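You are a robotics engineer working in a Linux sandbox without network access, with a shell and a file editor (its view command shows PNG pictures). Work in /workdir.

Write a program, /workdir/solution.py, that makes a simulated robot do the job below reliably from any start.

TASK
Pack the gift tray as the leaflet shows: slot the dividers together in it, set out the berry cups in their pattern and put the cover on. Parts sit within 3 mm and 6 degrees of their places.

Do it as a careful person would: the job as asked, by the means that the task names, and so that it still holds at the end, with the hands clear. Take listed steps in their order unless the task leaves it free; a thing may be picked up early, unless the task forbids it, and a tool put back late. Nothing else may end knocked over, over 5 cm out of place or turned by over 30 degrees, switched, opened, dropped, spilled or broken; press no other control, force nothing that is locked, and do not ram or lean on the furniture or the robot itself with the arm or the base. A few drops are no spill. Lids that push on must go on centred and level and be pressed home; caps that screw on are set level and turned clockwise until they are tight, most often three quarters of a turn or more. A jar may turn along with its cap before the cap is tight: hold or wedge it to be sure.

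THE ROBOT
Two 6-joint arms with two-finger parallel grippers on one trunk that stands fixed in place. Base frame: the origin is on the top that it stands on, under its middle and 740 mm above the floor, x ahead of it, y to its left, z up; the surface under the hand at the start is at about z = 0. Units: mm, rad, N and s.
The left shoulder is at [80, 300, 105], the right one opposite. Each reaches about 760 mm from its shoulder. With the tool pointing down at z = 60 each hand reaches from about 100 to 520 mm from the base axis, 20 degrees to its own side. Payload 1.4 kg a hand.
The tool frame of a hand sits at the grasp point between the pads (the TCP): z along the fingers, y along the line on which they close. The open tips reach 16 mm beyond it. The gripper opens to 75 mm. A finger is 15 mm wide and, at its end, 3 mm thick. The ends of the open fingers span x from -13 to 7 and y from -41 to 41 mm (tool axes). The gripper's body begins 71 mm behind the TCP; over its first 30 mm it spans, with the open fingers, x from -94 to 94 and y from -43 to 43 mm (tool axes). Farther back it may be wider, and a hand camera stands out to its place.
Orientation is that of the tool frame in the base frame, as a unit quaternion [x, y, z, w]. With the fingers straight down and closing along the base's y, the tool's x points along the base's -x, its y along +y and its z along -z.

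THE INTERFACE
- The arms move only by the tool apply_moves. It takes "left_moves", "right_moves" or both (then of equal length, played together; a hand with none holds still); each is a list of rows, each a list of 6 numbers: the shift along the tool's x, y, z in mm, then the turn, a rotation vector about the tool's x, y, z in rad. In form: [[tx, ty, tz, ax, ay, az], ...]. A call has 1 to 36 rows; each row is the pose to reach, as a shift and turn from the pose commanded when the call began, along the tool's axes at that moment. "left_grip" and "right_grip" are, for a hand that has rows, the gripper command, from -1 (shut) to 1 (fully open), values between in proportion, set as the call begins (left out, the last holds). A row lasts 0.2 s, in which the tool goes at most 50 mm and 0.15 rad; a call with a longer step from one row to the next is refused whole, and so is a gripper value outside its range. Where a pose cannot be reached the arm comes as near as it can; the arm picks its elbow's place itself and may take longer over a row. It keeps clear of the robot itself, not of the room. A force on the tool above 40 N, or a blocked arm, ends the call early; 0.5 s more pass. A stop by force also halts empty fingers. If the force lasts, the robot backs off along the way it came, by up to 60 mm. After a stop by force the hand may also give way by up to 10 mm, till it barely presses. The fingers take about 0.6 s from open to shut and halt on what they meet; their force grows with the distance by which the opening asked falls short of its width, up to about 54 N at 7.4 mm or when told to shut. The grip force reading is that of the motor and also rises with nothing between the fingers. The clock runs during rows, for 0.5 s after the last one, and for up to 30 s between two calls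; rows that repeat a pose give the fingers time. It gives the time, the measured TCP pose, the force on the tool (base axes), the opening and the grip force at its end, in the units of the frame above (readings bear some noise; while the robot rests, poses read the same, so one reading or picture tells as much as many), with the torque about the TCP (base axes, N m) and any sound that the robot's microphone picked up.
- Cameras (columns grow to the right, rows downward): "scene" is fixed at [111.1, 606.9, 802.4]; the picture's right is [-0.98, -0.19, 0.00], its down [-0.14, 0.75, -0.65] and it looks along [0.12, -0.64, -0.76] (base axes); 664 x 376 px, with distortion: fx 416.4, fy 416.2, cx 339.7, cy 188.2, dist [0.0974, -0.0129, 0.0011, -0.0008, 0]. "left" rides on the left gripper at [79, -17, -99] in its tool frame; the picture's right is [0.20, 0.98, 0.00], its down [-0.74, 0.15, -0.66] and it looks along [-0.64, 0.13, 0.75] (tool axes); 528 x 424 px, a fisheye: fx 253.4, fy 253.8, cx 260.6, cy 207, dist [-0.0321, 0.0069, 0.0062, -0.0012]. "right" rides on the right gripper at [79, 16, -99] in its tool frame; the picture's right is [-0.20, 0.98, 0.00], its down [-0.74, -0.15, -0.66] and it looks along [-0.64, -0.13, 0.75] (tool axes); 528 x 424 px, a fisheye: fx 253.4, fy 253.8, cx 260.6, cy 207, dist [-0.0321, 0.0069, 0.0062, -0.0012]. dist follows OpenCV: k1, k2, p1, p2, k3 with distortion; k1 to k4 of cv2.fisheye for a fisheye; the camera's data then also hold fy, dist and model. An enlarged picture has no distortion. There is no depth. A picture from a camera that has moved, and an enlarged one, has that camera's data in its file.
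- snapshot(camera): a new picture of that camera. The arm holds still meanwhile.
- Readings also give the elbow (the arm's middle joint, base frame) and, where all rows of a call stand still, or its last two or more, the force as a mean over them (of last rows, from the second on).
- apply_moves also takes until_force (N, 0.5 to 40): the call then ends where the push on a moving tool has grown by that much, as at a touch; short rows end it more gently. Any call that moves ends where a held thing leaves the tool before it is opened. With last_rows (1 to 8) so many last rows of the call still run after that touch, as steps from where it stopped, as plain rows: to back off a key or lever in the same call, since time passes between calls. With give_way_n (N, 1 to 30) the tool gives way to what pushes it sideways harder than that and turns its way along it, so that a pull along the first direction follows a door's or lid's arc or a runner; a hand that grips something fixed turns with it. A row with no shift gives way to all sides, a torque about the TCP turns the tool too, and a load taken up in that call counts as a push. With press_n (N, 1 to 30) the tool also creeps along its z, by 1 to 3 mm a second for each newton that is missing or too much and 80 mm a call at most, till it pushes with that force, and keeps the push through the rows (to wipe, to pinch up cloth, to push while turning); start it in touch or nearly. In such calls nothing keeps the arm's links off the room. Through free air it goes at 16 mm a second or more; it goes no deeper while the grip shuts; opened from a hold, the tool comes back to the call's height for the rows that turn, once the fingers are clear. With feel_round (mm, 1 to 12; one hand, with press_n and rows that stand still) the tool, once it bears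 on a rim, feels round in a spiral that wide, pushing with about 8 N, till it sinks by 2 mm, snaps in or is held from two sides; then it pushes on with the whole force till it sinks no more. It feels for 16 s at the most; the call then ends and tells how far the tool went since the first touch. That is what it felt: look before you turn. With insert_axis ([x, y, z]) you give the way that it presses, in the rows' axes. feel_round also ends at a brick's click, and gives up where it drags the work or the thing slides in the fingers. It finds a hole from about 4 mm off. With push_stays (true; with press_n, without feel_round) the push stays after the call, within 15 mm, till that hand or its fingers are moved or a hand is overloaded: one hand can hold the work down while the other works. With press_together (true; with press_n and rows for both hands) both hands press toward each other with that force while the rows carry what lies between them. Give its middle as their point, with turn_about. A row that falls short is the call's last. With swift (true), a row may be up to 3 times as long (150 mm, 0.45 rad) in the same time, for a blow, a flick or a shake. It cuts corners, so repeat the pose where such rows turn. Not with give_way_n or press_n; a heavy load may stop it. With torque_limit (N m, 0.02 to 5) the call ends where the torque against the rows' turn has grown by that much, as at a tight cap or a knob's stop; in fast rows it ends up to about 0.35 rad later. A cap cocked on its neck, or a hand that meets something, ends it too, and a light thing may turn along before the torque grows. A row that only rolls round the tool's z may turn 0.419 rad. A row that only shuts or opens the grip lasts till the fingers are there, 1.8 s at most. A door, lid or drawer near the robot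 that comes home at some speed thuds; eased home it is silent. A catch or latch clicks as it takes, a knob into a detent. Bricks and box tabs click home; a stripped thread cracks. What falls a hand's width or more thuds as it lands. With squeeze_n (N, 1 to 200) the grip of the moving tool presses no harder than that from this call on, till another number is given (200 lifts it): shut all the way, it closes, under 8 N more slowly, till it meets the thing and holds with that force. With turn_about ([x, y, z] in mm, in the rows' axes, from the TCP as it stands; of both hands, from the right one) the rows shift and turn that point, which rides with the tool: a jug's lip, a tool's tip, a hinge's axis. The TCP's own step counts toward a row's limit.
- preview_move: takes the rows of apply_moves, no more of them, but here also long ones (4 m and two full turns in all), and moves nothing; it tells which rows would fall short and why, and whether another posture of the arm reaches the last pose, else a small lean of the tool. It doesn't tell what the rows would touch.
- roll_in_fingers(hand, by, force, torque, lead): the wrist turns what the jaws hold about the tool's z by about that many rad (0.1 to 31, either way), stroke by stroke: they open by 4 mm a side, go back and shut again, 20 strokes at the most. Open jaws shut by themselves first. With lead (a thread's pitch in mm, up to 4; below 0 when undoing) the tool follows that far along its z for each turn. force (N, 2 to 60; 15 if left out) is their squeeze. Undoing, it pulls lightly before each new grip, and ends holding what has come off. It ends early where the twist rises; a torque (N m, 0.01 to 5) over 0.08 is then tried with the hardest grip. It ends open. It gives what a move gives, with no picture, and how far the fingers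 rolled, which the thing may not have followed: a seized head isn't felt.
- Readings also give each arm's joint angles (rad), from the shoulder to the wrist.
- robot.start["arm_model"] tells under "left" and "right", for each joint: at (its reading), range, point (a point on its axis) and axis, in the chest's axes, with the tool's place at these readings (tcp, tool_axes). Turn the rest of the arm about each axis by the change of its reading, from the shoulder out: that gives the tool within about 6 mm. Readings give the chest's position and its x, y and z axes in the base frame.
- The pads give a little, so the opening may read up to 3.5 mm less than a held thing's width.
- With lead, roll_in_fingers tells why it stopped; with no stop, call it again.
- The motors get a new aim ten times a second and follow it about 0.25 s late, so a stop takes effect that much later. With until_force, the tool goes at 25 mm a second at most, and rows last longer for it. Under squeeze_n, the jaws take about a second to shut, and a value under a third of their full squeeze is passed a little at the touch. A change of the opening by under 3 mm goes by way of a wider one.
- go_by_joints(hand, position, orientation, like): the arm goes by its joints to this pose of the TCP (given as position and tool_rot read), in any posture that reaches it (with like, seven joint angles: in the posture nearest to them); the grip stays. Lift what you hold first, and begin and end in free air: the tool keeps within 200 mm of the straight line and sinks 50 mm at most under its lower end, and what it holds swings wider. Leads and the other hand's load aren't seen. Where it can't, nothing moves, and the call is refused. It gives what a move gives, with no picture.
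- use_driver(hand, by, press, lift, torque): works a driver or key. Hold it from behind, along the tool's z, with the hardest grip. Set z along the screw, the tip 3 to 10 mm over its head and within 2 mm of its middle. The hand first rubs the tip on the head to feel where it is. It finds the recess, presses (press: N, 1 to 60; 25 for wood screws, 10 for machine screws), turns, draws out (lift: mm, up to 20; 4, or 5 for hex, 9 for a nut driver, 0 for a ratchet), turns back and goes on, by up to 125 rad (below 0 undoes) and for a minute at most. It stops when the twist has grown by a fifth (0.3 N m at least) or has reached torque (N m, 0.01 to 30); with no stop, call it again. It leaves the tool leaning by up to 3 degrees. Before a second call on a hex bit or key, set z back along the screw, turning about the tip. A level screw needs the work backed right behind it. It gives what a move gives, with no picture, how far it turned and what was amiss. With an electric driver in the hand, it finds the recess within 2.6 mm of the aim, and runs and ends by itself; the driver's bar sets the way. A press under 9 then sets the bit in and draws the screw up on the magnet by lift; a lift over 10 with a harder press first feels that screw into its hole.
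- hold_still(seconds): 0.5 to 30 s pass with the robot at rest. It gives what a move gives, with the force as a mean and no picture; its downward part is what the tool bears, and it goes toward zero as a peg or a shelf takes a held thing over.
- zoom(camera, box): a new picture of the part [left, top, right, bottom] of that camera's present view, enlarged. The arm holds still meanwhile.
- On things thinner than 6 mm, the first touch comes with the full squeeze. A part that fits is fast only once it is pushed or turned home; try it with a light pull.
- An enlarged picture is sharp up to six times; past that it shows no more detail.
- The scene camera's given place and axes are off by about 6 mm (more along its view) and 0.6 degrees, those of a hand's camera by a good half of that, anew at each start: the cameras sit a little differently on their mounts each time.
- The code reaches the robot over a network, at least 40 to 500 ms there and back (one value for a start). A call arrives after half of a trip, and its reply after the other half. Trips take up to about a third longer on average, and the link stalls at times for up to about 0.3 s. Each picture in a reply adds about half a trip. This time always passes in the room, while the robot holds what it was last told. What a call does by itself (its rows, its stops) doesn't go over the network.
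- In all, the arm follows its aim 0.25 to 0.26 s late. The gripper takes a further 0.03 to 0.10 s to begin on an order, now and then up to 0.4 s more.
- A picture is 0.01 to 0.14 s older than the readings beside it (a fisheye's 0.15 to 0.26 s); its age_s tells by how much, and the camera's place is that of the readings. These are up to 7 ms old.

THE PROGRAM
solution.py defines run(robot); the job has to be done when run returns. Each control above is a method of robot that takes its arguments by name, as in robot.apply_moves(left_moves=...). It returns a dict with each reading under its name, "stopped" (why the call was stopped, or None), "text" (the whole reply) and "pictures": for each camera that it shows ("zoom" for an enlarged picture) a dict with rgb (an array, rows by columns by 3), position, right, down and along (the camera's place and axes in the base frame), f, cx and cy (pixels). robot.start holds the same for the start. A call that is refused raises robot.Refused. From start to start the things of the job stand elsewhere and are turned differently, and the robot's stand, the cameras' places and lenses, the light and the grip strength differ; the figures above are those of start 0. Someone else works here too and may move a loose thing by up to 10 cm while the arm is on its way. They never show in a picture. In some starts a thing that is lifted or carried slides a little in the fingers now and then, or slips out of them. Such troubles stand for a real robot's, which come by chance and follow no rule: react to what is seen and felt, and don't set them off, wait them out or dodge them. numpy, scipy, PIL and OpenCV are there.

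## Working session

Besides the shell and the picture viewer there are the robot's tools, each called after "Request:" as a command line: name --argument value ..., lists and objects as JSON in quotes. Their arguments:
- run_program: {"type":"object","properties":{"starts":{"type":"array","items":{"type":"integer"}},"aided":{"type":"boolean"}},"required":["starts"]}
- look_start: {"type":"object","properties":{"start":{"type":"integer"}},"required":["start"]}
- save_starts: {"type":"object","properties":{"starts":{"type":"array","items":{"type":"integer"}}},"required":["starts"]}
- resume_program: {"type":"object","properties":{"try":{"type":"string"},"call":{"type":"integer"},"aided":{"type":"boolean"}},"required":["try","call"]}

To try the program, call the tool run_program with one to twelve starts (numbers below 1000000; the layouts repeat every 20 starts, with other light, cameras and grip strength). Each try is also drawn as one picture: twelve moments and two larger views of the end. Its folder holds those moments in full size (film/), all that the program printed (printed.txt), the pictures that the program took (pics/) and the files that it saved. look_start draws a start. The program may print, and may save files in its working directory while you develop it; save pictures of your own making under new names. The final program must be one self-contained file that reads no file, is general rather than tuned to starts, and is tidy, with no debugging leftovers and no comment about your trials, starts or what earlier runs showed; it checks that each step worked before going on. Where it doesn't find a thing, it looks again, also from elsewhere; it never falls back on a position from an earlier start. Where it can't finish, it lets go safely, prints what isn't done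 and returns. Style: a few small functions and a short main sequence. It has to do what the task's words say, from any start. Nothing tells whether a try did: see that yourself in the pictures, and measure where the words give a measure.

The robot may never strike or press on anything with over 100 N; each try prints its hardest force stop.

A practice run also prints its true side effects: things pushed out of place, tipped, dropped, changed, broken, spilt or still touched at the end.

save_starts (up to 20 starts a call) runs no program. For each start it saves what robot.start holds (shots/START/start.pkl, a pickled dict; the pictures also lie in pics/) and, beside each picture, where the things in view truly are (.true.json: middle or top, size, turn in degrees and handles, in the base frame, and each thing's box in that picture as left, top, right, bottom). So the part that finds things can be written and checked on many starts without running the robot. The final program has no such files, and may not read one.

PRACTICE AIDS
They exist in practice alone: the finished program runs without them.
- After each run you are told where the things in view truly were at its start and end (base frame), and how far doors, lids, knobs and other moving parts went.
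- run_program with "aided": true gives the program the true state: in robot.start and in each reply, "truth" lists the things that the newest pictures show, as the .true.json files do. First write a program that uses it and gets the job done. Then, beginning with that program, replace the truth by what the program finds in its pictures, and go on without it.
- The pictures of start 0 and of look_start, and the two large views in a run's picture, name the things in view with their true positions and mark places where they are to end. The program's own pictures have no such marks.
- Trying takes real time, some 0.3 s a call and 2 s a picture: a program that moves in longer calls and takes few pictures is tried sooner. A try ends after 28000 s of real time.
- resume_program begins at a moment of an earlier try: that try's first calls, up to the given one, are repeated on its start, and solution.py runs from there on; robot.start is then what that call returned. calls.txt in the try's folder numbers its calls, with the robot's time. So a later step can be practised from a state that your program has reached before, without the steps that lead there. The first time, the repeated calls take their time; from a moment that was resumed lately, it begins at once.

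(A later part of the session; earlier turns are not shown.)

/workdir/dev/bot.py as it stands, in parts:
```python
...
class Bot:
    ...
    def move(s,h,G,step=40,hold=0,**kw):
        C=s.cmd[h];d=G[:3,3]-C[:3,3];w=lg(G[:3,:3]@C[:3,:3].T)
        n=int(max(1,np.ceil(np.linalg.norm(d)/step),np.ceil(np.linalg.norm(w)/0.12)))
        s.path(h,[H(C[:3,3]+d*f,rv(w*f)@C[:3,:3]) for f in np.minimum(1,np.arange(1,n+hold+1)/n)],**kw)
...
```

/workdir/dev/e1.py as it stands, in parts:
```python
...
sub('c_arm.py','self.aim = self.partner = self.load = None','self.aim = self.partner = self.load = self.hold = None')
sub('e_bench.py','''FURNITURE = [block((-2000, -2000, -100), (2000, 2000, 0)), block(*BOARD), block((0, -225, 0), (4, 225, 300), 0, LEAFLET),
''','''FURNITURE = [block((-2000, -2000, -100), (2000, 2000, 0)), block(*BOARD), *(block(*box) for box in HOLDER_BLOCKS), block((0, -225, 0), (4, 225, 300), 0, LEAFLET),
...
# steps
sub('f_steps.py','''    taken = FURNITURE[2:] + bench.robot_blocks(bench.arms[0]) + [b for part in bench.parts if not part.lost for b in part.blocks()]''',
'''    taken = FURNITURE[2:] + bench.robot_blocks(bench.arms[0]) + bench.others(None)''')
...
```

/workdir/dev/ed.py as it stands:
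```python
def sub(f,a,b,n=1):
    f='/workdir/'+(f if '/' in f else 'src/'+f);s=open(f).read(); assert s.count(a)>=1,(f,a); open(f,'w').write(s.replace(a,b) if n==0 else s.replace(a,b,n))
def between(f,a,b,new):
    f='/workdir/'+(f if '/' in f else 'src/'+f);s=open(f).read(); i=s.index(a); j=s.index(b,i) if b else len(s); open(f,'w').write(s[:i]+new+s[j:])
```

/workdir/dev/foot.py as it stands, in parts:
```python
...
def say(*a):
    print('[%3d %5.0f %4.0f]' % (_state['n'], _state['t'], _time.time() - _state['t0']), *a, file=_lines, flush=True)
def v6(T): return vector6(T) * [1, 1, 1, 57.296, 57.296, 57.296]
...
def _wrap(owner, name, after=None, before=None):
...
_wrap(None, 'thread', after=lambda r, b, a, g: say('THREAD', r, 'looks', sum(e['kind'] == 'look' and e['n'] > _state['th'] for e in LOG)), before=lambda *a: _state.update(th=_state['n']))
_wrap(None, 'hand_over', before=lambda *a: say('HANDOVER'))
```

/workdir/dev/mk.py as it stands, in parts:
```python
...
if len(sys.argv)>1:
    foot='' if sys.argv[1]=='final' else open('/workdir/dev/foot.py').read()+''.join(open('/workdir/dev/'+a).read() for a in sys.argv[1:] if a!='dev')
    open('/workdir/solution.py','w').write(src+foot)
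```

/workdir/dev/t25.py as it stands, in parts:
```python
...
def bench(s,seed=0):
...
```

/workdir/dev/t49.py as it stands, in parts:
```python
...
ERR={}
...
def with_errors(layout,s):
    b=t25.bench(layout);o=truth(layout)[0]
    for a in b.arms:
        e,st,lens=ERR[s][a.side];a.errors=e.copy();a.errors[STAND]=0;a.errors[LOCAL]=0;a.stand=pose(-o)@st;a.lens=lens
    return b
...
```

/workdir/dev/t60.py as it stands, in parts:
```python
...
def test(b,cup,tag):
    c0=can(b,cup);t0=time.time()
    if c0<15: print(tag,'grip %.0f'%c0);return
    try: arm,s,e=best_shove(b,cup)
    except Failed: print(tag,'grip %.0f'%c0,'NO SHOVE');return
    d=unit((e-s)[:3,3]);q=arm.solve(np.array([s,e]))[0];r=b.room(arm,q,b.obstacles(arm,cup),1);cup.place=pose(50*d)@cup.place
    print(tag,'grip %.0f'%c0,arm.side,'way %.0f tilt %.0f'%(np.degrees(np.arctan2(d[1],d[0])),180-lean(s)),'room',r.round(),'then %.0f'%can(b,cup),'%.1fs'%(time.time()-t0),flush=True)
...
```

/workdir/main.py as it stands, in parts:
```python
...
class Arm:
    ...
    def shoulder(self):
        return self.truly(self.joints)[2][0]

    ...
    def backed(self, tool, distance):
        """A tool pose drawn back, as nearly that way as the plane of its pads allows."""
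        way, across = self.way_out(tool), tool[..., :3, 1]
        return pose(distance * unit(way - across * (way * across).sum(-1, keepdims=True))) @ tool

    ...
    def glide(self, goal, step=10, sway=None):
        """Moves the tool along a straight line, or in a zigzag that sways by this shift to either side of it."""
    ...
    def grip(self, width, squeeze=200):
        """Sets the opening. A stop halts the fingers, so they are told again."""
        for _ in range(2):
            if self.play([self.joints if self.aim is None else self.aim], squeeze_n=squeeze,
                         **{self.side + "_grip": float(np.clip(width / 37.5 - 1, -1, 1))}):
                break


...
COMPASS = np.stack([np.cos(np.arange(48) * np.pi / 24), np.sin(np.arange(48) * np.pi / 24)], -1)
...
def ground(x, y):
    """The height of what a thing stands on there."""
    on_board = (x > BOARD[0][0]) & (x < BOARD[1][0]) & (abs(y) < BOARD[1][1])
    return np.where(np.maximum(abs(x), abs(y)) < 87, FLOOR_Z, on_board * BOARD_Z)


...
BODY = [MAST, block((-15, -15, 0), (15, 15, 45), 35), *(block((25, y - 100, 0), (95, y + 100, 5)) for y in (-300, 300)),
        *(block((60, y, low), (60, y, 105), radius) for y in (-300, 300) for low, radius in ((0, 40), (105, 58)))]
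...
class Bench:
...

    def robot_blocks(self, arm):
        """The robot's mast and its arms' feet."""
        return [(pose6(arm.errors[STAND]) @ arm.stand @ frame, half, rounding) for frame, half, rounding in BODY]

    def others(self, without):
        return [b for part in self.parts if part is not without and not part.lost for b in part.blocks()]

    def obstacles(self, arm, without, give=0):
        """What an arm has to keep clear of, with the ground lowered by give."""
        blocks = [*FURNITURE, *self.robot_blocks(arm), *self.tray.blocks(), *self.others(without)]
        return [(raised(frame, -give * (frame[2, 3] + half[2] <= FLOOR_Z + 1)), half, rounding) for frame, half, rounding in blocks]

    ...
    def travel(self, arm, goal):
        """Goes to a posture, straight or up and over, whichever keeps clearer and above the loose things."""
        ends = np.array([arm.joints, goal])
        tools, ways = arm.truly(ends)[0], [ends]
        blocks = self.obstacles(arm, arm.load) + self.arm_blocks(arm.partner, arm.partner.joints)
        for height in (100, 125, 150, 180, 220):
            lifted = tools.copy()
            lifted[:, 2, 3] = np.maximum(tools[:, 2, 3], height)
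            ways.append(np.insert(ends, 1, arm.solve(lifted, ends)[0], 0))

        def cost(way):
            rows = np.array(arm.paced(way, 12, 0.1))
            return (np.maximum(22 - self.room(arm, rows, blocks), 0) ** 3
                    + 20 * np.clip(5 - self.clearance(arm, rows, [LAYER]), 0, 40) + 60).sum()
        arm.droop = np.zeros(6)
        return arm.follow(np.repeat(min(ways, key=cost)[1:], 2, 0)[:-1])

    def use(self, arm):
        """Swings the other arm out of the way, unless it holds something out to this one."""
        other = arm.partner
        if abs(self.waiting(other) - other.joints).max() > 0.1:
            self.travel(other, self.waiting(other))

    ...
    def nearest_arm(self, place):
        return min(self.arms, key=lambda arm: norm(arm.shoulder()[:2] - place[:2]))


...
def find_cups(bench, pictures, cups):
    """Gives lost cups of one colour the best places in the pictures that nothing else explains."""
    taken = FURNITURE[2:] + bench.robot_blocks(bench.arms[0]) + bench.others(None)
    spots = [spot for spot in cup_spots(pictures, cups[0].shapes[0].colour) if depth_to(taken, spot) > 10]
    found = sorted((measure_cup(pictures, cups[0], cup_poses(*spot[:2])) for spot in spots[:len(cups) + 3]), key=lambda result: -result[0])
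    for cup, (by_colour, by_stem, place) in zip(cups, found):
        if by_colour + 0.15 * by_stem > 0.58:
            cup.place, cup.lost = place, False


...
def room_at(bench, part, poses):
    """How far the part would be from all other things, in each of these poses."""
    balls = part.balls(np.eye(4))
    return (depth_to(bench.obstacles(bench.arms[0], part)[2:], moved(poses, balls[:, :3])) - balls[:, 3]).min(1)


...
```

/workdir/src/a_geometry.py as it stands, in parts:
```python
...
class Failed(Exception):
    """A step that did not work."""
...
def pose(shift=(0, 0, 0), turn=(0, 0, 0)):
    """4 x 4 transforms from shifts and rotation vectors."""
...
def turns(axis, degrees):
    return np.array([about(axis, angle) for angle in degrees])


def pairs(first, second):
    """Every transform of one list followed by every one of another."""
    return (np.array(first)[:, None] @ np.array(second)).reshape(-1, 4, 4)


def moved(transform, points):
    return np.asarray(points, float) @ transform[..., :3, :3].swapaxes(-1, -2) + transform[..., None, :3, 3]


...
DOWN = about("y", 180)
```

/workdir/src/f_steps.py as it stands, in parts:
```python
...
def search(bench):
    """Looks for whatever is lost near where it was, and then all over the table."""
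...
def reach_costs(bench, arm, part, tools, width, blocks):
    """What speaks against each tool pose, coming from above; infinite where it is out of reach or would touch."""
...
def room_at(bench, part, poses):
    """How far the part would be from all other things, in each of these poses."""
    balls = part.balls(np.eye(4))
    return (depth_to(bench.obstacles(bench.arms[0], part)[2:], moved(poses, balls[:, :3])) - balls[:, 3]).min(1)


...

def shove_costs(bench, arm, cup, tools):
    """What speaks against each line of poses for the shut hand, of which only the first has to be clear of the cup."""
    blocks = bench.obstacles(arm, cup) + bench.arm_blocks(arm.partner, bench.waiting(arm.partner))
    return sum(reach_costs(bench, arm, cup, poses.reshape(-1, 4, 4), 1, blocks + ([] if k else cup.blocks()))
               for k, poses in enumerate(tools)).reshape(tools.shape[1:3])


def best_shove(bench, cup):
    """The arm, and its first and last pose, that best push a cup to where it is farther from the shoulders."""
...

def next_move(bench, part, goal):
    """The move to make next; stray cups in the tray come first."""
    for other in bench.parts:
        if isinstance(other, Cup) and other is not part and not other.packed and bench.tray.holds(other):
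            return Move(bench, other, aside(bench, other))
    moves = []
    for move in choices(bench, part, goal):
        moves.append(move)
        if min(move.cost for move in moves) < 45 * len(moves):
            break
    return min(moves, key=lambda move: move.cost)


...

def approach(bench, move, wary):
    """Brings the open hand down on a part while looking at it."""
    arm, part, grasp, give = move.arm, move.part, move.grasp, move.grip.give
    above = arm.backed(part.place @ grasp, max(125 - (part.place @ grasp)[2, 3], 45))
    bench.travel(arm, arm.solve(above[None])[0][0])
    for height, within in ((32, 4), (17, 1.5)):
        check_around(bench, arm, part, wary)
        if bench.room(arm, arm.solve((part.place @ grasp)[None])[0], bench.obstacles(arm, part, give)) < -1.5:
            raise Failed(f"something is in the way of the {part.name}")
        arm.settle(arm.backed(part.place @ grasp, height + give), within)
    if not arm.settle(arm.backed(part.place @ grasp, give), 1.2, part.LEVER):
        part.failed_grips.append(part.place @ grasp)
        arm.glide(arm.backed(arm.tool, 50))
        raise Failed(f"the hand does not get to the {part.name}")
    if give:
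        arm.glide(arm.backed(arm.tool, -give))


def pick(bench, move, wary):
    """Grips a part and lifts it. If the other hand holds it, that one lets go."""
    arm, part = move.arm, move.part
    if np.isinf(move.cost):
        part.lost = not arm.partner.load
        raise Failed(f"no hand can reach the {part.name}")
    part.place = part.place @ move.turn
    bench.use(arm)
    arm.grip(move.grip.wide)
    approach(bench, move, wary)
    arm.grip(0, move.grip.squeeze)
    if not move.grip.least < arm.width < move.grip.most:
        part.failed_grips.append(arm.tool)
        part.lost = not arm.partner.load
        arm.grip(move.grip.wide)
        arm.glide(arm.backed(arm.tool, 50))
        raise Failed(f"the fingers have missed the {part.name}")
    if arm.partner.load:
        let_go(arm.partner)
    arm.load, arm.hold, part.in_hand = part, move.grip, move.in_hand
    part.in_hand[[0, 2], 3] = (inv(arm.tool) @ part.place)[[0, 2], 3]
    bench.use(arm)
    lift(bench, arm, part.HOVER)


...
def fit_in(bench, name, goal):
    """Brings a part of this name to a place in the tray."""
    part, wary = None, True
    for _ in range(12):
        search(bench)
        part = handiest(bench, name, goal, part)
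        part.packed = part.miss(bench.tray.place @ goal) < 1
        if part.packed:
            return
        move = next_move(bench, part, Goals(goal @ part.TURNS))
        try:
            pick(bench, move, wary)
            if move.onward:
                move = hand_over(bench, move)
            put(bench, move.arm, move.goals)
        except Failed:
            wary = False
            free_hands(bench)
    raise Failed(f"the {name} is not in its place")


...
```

```bash
cd /workdir/dev; python - <<'E'
from ed import *
between('f_steps.py','def shove_costs(','def next_move(','''def best_shove(bench, arm, cup):
    """The first and last pose in which the shut hand best pushes a cup away from its shoulder."""
    x, y, _ = moved(cup.place, [(0, 0, 12)])[0]
    ways, blocks = np.c_[COMPASS[::2], np.zeros(24)], bench.obstacles(arm, cup)
    ways = ways[np.min([room_at(bench, cup, pose(far * ways) @ cup.place) for far in (25, 50)], 0) > 2]
    hands = pairs(pairs(turns("z", range(0, 360, 30)), turns("y", (15, 25, 35))), DOWN @ turns("z", range(0, 360, 45)) @ pose((0, 0, -16)))
    tools = pose(np.multiply.outer((-36, -5, 25), ways) + (x, y, ground(x, y) + 15))[:, :, None] @ hands
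    costs = np.repeat(-norm(50 * ways + (x, y, 0) - arm.shoulder(), axis=1), len(hands))
    for poses, avoid in zip(tools.reshape(3, -1, 4, 4), (blocks + cup.blocks(), blocks, blocks)):
        costs += reach_costs(bench, arm, cup, poses, 1, avoid)
    if np.isinf(costs).all():
        raise Failed(f"no hand can reach the {cup.name}")
    return tools.reshape(3, -1, 4, 4)[::2, costs.argmin()]


''')
E
python mk.py; sed -i 's/try: arm,s,e=best_shove(b,cup)/arm=b.arms[1]\n    try: s,e=best_shove(b,arm,cup)/' t60.py
(OMP_NUM_THREADS=1 python t60.py 8 > /tmp/a 2>&1 & OMP_NUM_THREADS=1 python t60.py g >/tmp/b 2>&1; wait; cat /tmp/a /tmp/b)
```

```text
21 grip inf right way -60 tilt 25 room [ 6. 13.] then 5 4.3s
22 grip inf right way -60 tilt 25 room [4. 6.] then 7 3.1s
24 grip 23 right way -45 tilt 25 room [ 3. 12.] then 4 5.3s
26 grip 54 right way -60 tilt 25 room [ 6. 13.] then 5 4.1s
27 grip 29 NO SHOVE
31 grip 36 right way -45 tilt 35 room [ 1. 14.] then 4 2.5s
25 grip inf right way -60 tilt 25 room [3. 6.] then 7 2.7s
33 grip 16 right way -45 tilt 25 room [ 4. 13.] then 5 3.0s
34 grip 45 right way -60 tilt 25 room [ 5. 13.] then 5 6.3s
40 grip inf NO SHOVE
42 grip 22 NO SHOVE
44 grip inf right way -60 tilt 35 room [ 4. 14.] then 7 7.4s
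48 grip inf right way -30 tilt 25 room [ 5. 13.] then 4 7.5s
51 grip 68 right way -60 tilt 25 room [ 6. 13.] then 5 5.2s
52 grip 22 right way -60 tilt 25 room [ 5. 12.] then 7 5.4s
54 grip inf right way -75 tilt 25 room [ 3. 13.] then 8 6.8s
55 grip inf right way -60 tilt 25 room [ 4. 13.] then 7 5.6s
56 grip inf NO SHOVE
58 grip inf right way -60 tilt 25 room [ 6. 13.] then 5 6.7s
(0, 115, -345) grip inf NO SHOVE
(0, 115, -323) grip inf NO SHOVE
(0, 115, -301) grip inf NO SHOVE
(0, 115, -279) grip inf right way 75 tilt 35 room [7. 7.] then 7 5.2s
(0, 115, -257) grip inf NO SHOVE
(0, 128, -345) grip inf right way -105 tilt 35 room [10.  3.] then 15 7.1s
(0, 128, -323) grip 33 NO SHOVE
(0, 128, -301) grip inf right way -90 tilt 25 room [ 5. 13.] then 10 5.3s
(0, 128, -279) grip inf right way 60 tilt 35 room [4. 9.] then 4 2.9s
(0, 128, -257) grip 11
(0, 142, -345) grip 10
(0, 142, -323) grip 18 right way 60 tilt 15 room [ 7. 10.] then 7 6.1s
(0, 142, -301) grip inf right way 60 tilt 25 room [ 5. 12.] then 5 3.0s
(0, 142, -279) grip 9
(0, 142, -257) grip 9
(1, 112, -345) grip inf right way -90 tilt 25 room [7. 5.] then 8 5.1s
(1, 112, -323) grip 18 NO SHOVE
(1, 112, -301) grip inf NO SHOVE
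(1, 112, -279) grip 13
(1, 112, -257) grip 21 NO SHOVE
(1, 125, -345) grip 9
(1, 125, -323) grip 25 NO SHOVE
(1, 125, -301) grip 36 NO SHOVE
(1, 125, -279) grip 14
(1, 125, -257) grip 6
```

```bash
cd /workdir/dev; python - <<'E'
from ed import *
import re
between('e_bench.py','    def robot_blocks(','    def others(','''    def robot_blocks(self):
        """The robot's mast and its arms' feet."""
        left, right = (arm.shoulder() * (1, 1, 0) for arm in self.arms)
        stand = pose((left + right) / 2, (0, 0, np.arctan2((right - left)[0], (left - right)[1]))) @ pose((-60, 0, 0))
        return [(stand @ frame, half, rounding) for frame, half, rounding in BODY]

''')
sub('e_bench.py','def obstacles(self, arm, without','def obstacles(self, without')
sub('e_bench.py','What an arm has to keep','What the arms have to keep')
sub('e_bench.py','self.robot_blocks(arm)','self.robot_blocks()')
sub('e_bench.py','self.obstacles(arm, ','self.obstacles(',0)
sub('f_steps.py','bench.obstacles(arm, ','bench.obstacles(',0)
sub('f_steps.py','bench.obstacles(bench.arms[0], ','bench.obstacles(',0)
sub('f_steps.py','robot_blocks(bench.arms[0])','robot_blocks()')
E
sed -i -E 's/b\.obstacles\((a|arm), ?/b.obstacles(/g' t*.py; python mk.py; grep -n "obstacles(" ../main.py | cut -c1-160
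python - <<'E'
from t49 import *
for s in ERR:
    b=with_errors(8,s);print(s,*[(a.shoulder()[:2]+(240,130)).round() for a in b.arms],end='; ')
E
(OMP_NUM_THREADS=1 python t60.py 8 > /tmp/a 2>&1 & OMP_NUM_THREADS=1 python t60.py g >/tmp/b 2>&1; wait; cat /tmp/a /tmp/b)
```

```text
935:    def obstacles(self, without, give=0):
972:        blocks = self.obstacles(arm.load) + self.arm_blocks(arm.partner, arm.partner.joints)
996:        cost = (short + np.maximum(25 - self.room(arm, postures, self.obstacles(arm.load) + [LAYER]), 0) * 5
1137:    return reach_costs(bench, arm, part, tools, grip.loose, bench.obstacles(part)) + goals.costs + 100 * ~from_above(bench, tools)
1144:    blocks = bench.obstacles(part, grip.give) + bench.arm_blocks(arm.partner, bench.waiting(arm.partner))
1176:    return (depth_to(bench.obstacles(part)[2:], moved(poses, balls[:, :3])) - balls[:, 3]).min(1)
1250:    ways, blocks = np.c_[COMPASS[::2], np.zeros(24)], bench.obstacles(cup)
1317:        if bench.room(arm, arm.solve((part.place @ grasp)[None])[0], bench.obstacles(part, give)) < -1.5:
21 [ 71. 298.] [  52. -300.]; 22 [ 72. 302.] [  69. -302.]; 24 [ 49. 296.] [  74. -297.]; 26 [ 65. 296.] [  55. -301.]; 27 [ 63. 302.] [  64. -301.]; 31 [ 62. 300.] [  55. -294.]; 25 [ 49. 301.] [  68. -300.]; 33 [ 57. 300.] [  61. -306.]; 34 [ 57. 303.] [  50. -295.]; 40 [ 54. 301.] [  45. -301.]; 42 [ 73. 301.] [  68. -302.]; 44 [ 49. 296.] [  82. -300.]; 48 [ 43. 301.] [  40. -304.]; 51 [ 62. 300.] [  56. -294.]; 52 [ 68. 295.] [  68. -303.]; 54 [ 56. 302.] [  52. -291.]; 55 [ 73. 297.] [  71. -301.]; 56 [ 76. 294.] [  62. -301.]; 58 [ 61. 302.] [  52. -299.]; 21 grip inf right way -60 tilt 25 room [ 6. 13.] then 5 5.8s
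22 grip inf right way -60 tilt 25 room [4. 6.] then 7 4.6s
24 grip 20 right way -45 tilt 25 room [ 3. 12.] then 4 4.4s
26 grip 54 right way -60 tilt 25 room [ 6. 13.] then 5 5.4s
27 grip 29 right way -60 tilt 25 room [6. 8.] then 7 5.1s
31 grip 36 right way -60 tilt 25 room [ 6. 13.] then 5 5.7s
25 grip inf right way -60 tilt 25 room [3. 6.] then 7 4.9s
33 grip 16 right way -45 tilt 25 room [ 4. 13.] then 5 4.7s
34 grip 45 right way -60 tilt 25 room [ 5. 13.] then 5 5.7s
40 grip inf right way -60 tilt 25 room [ 6. 13.] then 6 5.8s
42 grip 22 right way -60 tilt 25 room [5. 4.] then 7 4.9s
44 grip inf right way -60 tilt 35 room [ 4. 14.] then 7 3.3s
48 grip inf right way -30 tilt 25 room [ 5. 13.] then 4 6.3s
51 grip 68 right way -60 tilt 25 room [ 6. 13.] then 5 5.6s
52 grip 22 right way -60 tilt 25 room [ 5. 12.] then 7 4.7s
54 grip inf right way -75 tilt 25 room [ 3. 13.] then 8 5.8s
55 grip inf right way -60 tilt 25 room [ 4. 13.] then 7 4.5s
56 grip inf right way -60 tilt 25 room [3. 7.] then 7 5.0s
58 grip inf right way -60 tilt 25 room [ 6. 13.] then 5 5.8s
(0, 115, -345) grip inf right way -90 tilt 35 room [5. 6.] then 13 4.5s
(0, 115, -323) grip inf NO SHOVE
(0, 115, -301) grip inf NO SHOVE
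(0, 115, -279) grip inf right way 75 tilt 35 room [7. 7.] then 7 5.0s
(0, 115, -257) grip inf NO SHOVE
(0, 128, -345) grip inf NO SHOVE
(0, 128, -323) grip 33 right way -90 tilt 25 room [ 6. 13.] then 25 4.5s
(0, 128, -301) grip inf right way -90 tilt 25 room [ 5. 13.] then 10 4.4s
(0, 128, -279) grip inf right way 60 tilt 35 room [4. 9.] then 4 3.7s
(0, 128, -257) grip 11
(0, 142, -345) grip 10
(0, 142, -323) grip 18 right way 60 tilt 15 room [ 7. 10.] then 7 5.9s
(0, 142, -301) grip inf right way 60 tilt 25 room [ 5. 12.] then 5 4.3s
(0, 142, -279) grip 9
(0, 142, -257) grip 9
(1, 112, -345) grip inf right way -90 tilt 25 room [7. 5.] then 8 4.0s
(1, 112, -323) grip 18 NO SHOVE
(1, 112, -301) grip inf NO SHOVE
(1, 112, -279) grip 18 NO SHOVE
(1, 112, -257) grip 7
(1, 125, -345) grip 9
(1, 125, -323) grip 25 right way -75 tilt 25 room [ 7. 13.] then 5 4.3s
(1, 125, -301) grip 36 right way -60 tilt 35 room [1. 4.] then 9 2.3s
(1, 125, -279) grip 14
(1, 125, -257) grip 6
```

```bash
cd /workdir/dev; python - <<'E'
from ed import *
sub('f_steps.py','''def approach(bench, move, wary):
    """Brings the open hand down on a part while looking at it."""
    arm, part, grasp, give = move.arm, move.part, move.grasp, move.grip.give
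''','''def approach(bench, arm, part, grasp, give=0, wary=False):
    """Brings the hand down to a pose in a part's frame while looking at it."""
''')
sub('f_steps.py','approach(bench, move, wary)','approach(bench, arm, part, move.grasp, move.grip.give, wary)')
sub('f_steps.py','''    arm.load, arm.hold, part.in_hand = part, move.grip, move.in_hand
''','''    arm.load, arm.hold, part.in_hand, part.failed_grips = part, move.grip, move.in_hand, []
''')
sub('f_steps.py','''def pick(bench, move, wary):''','''def shove(bench, cup):
    """Pushes a cup that can't be gripped where it is."""
    arm = bench.nearest_arm(cup.place[:3, 3])
    start, end = best_shove(bench, arm, cup)
    bench.use(arm)
    arm.grip(1)
    approach(bench, arm, cup, inv(cup.place) @ start)
    arm.glide(end @ inv(start) @ arm.tool, 3)
    arm.glide(arm.backed(arm.tool, cup.HOVER))
    cup.lost, cup.failed_grips = True, []


def pick(bench, move, wary):''')
sub('f_steps.py','''    for _ in range(12):
        search(bench)''','''    for attempt in range(14):
        search(bench)''')
sub('f_steps.py','''        try:
            pick(bench, move, wary)
''','''        try:
            if attempt % 3 == 2 and isinstance(part, Cup) and (part.failed_grips or np.isinf(move.cost)):
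                shove(bench, part)
                continue
            pick(bench, move, wary)
''')
sub('dev/foot.py',"_wrap(None, 'hand_over'","_wrap(None, 'shove', before=lambda b, c: say('SHOVE', v6(c.place).round()))\n_wrap(None, 'hand_over'")
E
python mk.py; python t29.py 025_start68 025_start77 025_start52 025_start70 025_start58 | cut -c1-170
```

```text
start68 147 da tilt 10 depth -41 contact-goal [ 0.5 -0.5] z 22.4 after-contact [0.3 1.3] final 1.1 y in hand -0.3 true tilt 0
start68 167 wh tilt 10 depth -43 contact-goal [0.  0.9] z 22.7 after-contact [ 2.2 -0.9] final 2.2 y in hand 0.4 true tilt 2
start68 186 wh tilt  1 depth -45 contact-goal [ 0.3 -0.4] z 21.0 after-contact [-0.7  0. ] final 0.5 y in hand 0.3 true tilt 0
start68 212 wh tilt 20 depth -41 contact-goal [1.  0.5] z 21.0 after-contact [-0.3 -0.9] final 0.8 y in hand 0.1 true tilt 1
start68 323 wh tilt  9 depth -42 contact-goal [0.1 0.2] z 22.2 after-contact [0.8 0.7] final 1.3 y in hand 0.1 true tilt 1
start68 401 pi tilt 10 depth -44 contact-goal [ 0.6 -0.6] z 21.3 after-contact [0.7 0.9] final 1.4 y in hand -0.0 true tilt 2
start68 426 pi tilt 20 depth -42 contact-goal [-0.8 -0.3] z 21.4 after-contact [-8.9  4.5] final 10.6 y in hand -0.2 true tilt 1
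start68 449 pi tilt  0 depth -46 contact-goal [0.1 0.1] z 22.9 after-contact [ 0.9 -0.4] final 1.0 y in hand 0.1 true tilt 0
start68 493 pi tilt  9 depth -44 contact-goal [ 0.2 -0.1] z 21.1 after-contact [ 1.2 -0.1] final 1.5 y in hand 0.4 true tilt 1
start68 524 pi tilt 10 depth -41 contact-goal [-0.5  0. ] z 21.8 after-contact [1. 0.] final 0.5 y in hand -0.1 true tilt 0
start68 550 da tilt 10 depth -46 contact-goal [ 0.8 -0.9] z 20.9 after-contact [-1.7  2.6] final 2.0 y in hand -2.6 true tilt 4
start68 572 wh tilt 20 depth -44 contact-goal [0.3 0.7] z 21.7 after-contact [-0.4 -0.1] final 0.6 y in hand 0.0 true tilt 0
start77 173 da tilt  9 depth -41 contact-goal [-0.6 -0.1] z 21.8 after-contact [ 0.4 -0.4] final 0.5 y in hand 0.0 true tilt 1
start77 196 wh tilt  1 depth -44 contact-goal [-0.3  0.4] z 20.9 after-contact [-0.4 -0.5] final 0.7 y in hand -0.3 true tilt 1
start77 224 wh tilt 19 depth -39 contact-goal [-0.  -2.6] z 22.1 after-contact [-1.6 -1.4] final 4.3 y in hand -0.5 true tilt 1
start77 248 wh tilt 10 depth -45 contact-goal [ 0.9 -0.3] z 22.5 after-contact [-1.1  0.9] final 0.7 y in hand -2.2 true tilt 1
start77 270 wh tilt 20 depth -39 contact-goal [ 0.8 -0.9] z 22.3 after-contact [-0.6  0.4] final 0.6 y in hand -0.6 true tilt 2
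start77 318 wh tilt  9 depth -43 contact-goal [ 0.9 -0.2] z 20.7 after-contact [-0.4  0.2] final 0.5 y in hand 0.4 true tilt 1
start77 341 pi tilt 10 depth -42 contact-goal [ 0.3 -1.4] z 22.7 after-contact [-0.4  0.5] final 0.9 y in hand 0.2 true tilt 1
start77 363 pi tilt  1 depth -42 contact-goal [-0.5  0.5] z 22.3 after-contact [ 1.6 -0.3] final 1.2 y in hand 0.0 true tilt 1
start77 386 pi tilt 20 depth -40 contact-goal [ 0.3 -2.1] z 20.9 after-contact [0.9 2.7] final 1.4 y in hand 0.8 true tilt 4
start77 411 pi tilt 10 depth -41 contact-goal [0.6 0.1] z 23.3 after-contact [1.3 0.6] final 2.0 y in hand 0.4 true tilt 0
start52 274 da tilt  9 depth -42 contact-goal [ 0.9 -0.1] z 20.5 after-contact [-0.2  0.4] final 0.7 y in hand 0.1 true tilt 1
start52 296 wh tilt  2 depth -42 contact-goal [-0.3  0.1] z 21.3 after-contact [-0.4 -0.5] final 0.8 y in hand 0.7 true tilt 2
start52 329 wh tilt 10 depth -40 contact-goal [0.3 0.3] z 20.4 after-contact [-0.2  1.6] final 1.9 y in hand -0.9 true tilt 2
start52 350 wh tilt  1 depth -45 contact-goal [ 0.6 -0.6] z 21.1 after-contact [-0.5 -0.7] final 1.3 y in hand 0.3 true tilt 1
start52 436 pi tilt 10 depth -47 contact-goal [ 0.8 -0.7] z 19.9 after-contact [-0.   1.2] final 0.9 y in hand -1.0 true tilt 0
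start52 481 pi tilt 10 depth -46 contact-goal [ 0.2 -0.4] z 21.4 after-contact [ 1.1 -0.3] final 1.5 y in hand 0.9 true tilt 2
start52 503 pi tilt 10 depth -42 contact-goal [ 0.7 -1.2] z 20.2 after-contact [-0.6  2. ] final 0.8 y in hand -1.4 true tilt 2
start52 522 pi tilt 10 depth -42 contact-goal [-0.1 -0.5] z 21.8 after-contact [ 0.4 -0.1] final 0.6 y in hand 0.2 true tilt 1
start52 546 wh tilt  2 depth -48 contact-goal [-0.1  0.1] z 21.9 after-contact [-0.5 -0.1] final 0.6 y in hand -1.3 true tilt 2
start70 178 da tilt  2 depth -42 contact-goal [ 0.1 -0.6] z 22.9 after-contact [-0.1  0.3] final 0.3 y in hand 0.4 true tilt 2
start70 201 wh tilt  1 depth -41 contact-goal [ 0.5 -0.1] z 20.1 after-contact [-0.3  0.6] final 0.5 y in hand -0.0 true tilt 1
start70 222 wh tilt  0 depth -42 contact-goal [0.  0.4] z 22.2 after-contact [ 0.3 -1.5] final 1.2 y in hand 0.3 true tilt 0
start70 244 wh tilt  0 depth -42 contact-goal [0.7 0.2] z 21.6 after-contact [-0.5  1.5] final 1.7 y in hand -0.6 true tilt 0
start70 264 wh tilt  2 depth -41 contact-goal [0.3 1.3] z 21.0 after-contact [-0.2 -1.9] final 0.6 y in hand 1.2 true tilt 1
start70 294 pi tilt 10 depth -43 contact-goal [0.7 0.4] z 21.9 after-contact [-0.7 -1.7] final 1.3 y in hand 1.4 true tilt 3
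start70 321 pi tilt  1 depth -42 contact-goal [-0.1  0.9] z 21.1 after-contact [ 1.  -1.2] final 0.9 y in hand 0.5 true tilt 0
start70 428 pi tilt  1 depth -42 contact-goal [-0.1  0.1] z 22.8 after-contact [-0.6 -1.4] final 1.4 y in hand -0.0 true tilt 1
start70 457 pi tilt  1 depth -43 contact-goal [0.3 0.6] z 22.0 after-contact [-0.3 -1.2] final 0.6 y in hand 0.2 true tilt 1
start58 160 da tilt 20 depth -43 contact-goal [-0.5 -0.4] z 21.2 after-contact [ 1.2 -0.2] final 0.9 y in hand 0.4 true tilt 1
start58 180 wh tilt 10 depth -40 contact-goal [0.7 0.2] z 21.3 after-contact [-0.1  0.8] final 1.2 y in hand -0.3 true tilt 0
start58 198 wh tilt 10 depth -43 contact-goal [ 0.5 -0.3] z 20.9 after-contact [0.8 0.4] final 1.3 y in hand -0.3 true tilt 0
start58 220 wh tilt 20 depth -42 contact-goal [-0.1  0.3] z 22.7 after-contact [ 3.6 -0.3] final 3.5 y in hand 0.4 true tilt 1
start58 239 wh tilt 10 depth -46 contact-goal [0.4 0.6] z 22.6 after-contact [ 0.3 -1.3] final 1.0 y in hand -0.5 true tilt 1
start58 262 wh tilt 20 depth -42 contact-goal [-0.5 -0.4] z 22.3 after-contact [3.3 0.8] final 2.7 y in hand -0.8 true tilt 2
start58 283 wh tilt  3 depth -46 contact-goal [ 0.3 -0.7] z 20.8 after-contact [-0.4  1.9] final 1.2 y in hand -2.0 true tilt 3
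start58 306 pi tilt  9 depth -44 contact-goal [-0.4  0.1] z 22.6 after-contact [1.7 1.2] final 1.8 y in hand -0.7 true tilt 1
start58 435 pi tilt  1 depth -42 contact-goal [0.4 1. ] z 21.4 after-contact [-1.1 -2. ] final 1.2 y in hand -0.3 true tilt 1
start58 469 pi tilt 21 depth -42 contact-goal [-0.8  0.9] z 22.8 after-contact [ 2.2 -1. ] final 1.4 y in hand 0.5 true tilt 1
start58 511 pi tilt  2 depth -42 contact-goal [0.1 0.5] z 21.7 after-contact [-0.2 -0.1] final 0.4 y in hand -0.2 true tilt 2
start58 535 wh tilt  2 depth -46 contact-goal [-0.6  0.4] z 22.8 after-contact [ 0.5 -0.4] final 0.1 y in hand -0.9 true tilt 2
```

```bash
cd /workdir; wc -l src/*.py; ls dev | head -100
```

```text
  110 src/a_geometry.py
  252 src/b_picture.py
  196 src/c_arm.py
  327 src/d_parts.py
  138 src/e_bench.py
  549 src/f_steps.py
 1572 total
__pycache__
bot.py
cal_007_start12_left.pkl
cal_007_start12_right.pkl
cal_007_start20_left.pkl
cal_007_start20_right.pkl
calls.py
col.py
e1.py
ed.py
edge.py
err.pkl
foot.py
geo.py
lg.sh
mk.py
src_013
t1.py
t10.py
t11.py
t12.py
t13.py
t14.py
t15.py
t16.py
t17.py
t18.py
t19.py
t2.py
t20.py
t21.py
t22.py
t23.py
t24.py
t25.py
t26.py
t27.py
t28.py
t29.py
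t3.py
t30.py
t31.py
t32.py
t33.py
t34.py
t35.py
t36.py
t37.py
t38.py
t39.py
t4.py
t40.py
t41.py
t42.py
t43.py
t44.py
t45.py
t46.py
t47.py
t48.py
t49.py
t5.py
t50.py
t51.py
t52.py
t53.py
t54.py
t55.py
t56.py
t57.py
t58.py
t59.py
t6.py
t60.py
t61.py
t62.py
t7.py
t8.py
t9.py
tr.py
view.py
vw.py
x1.py
x2.py
x3.py
```

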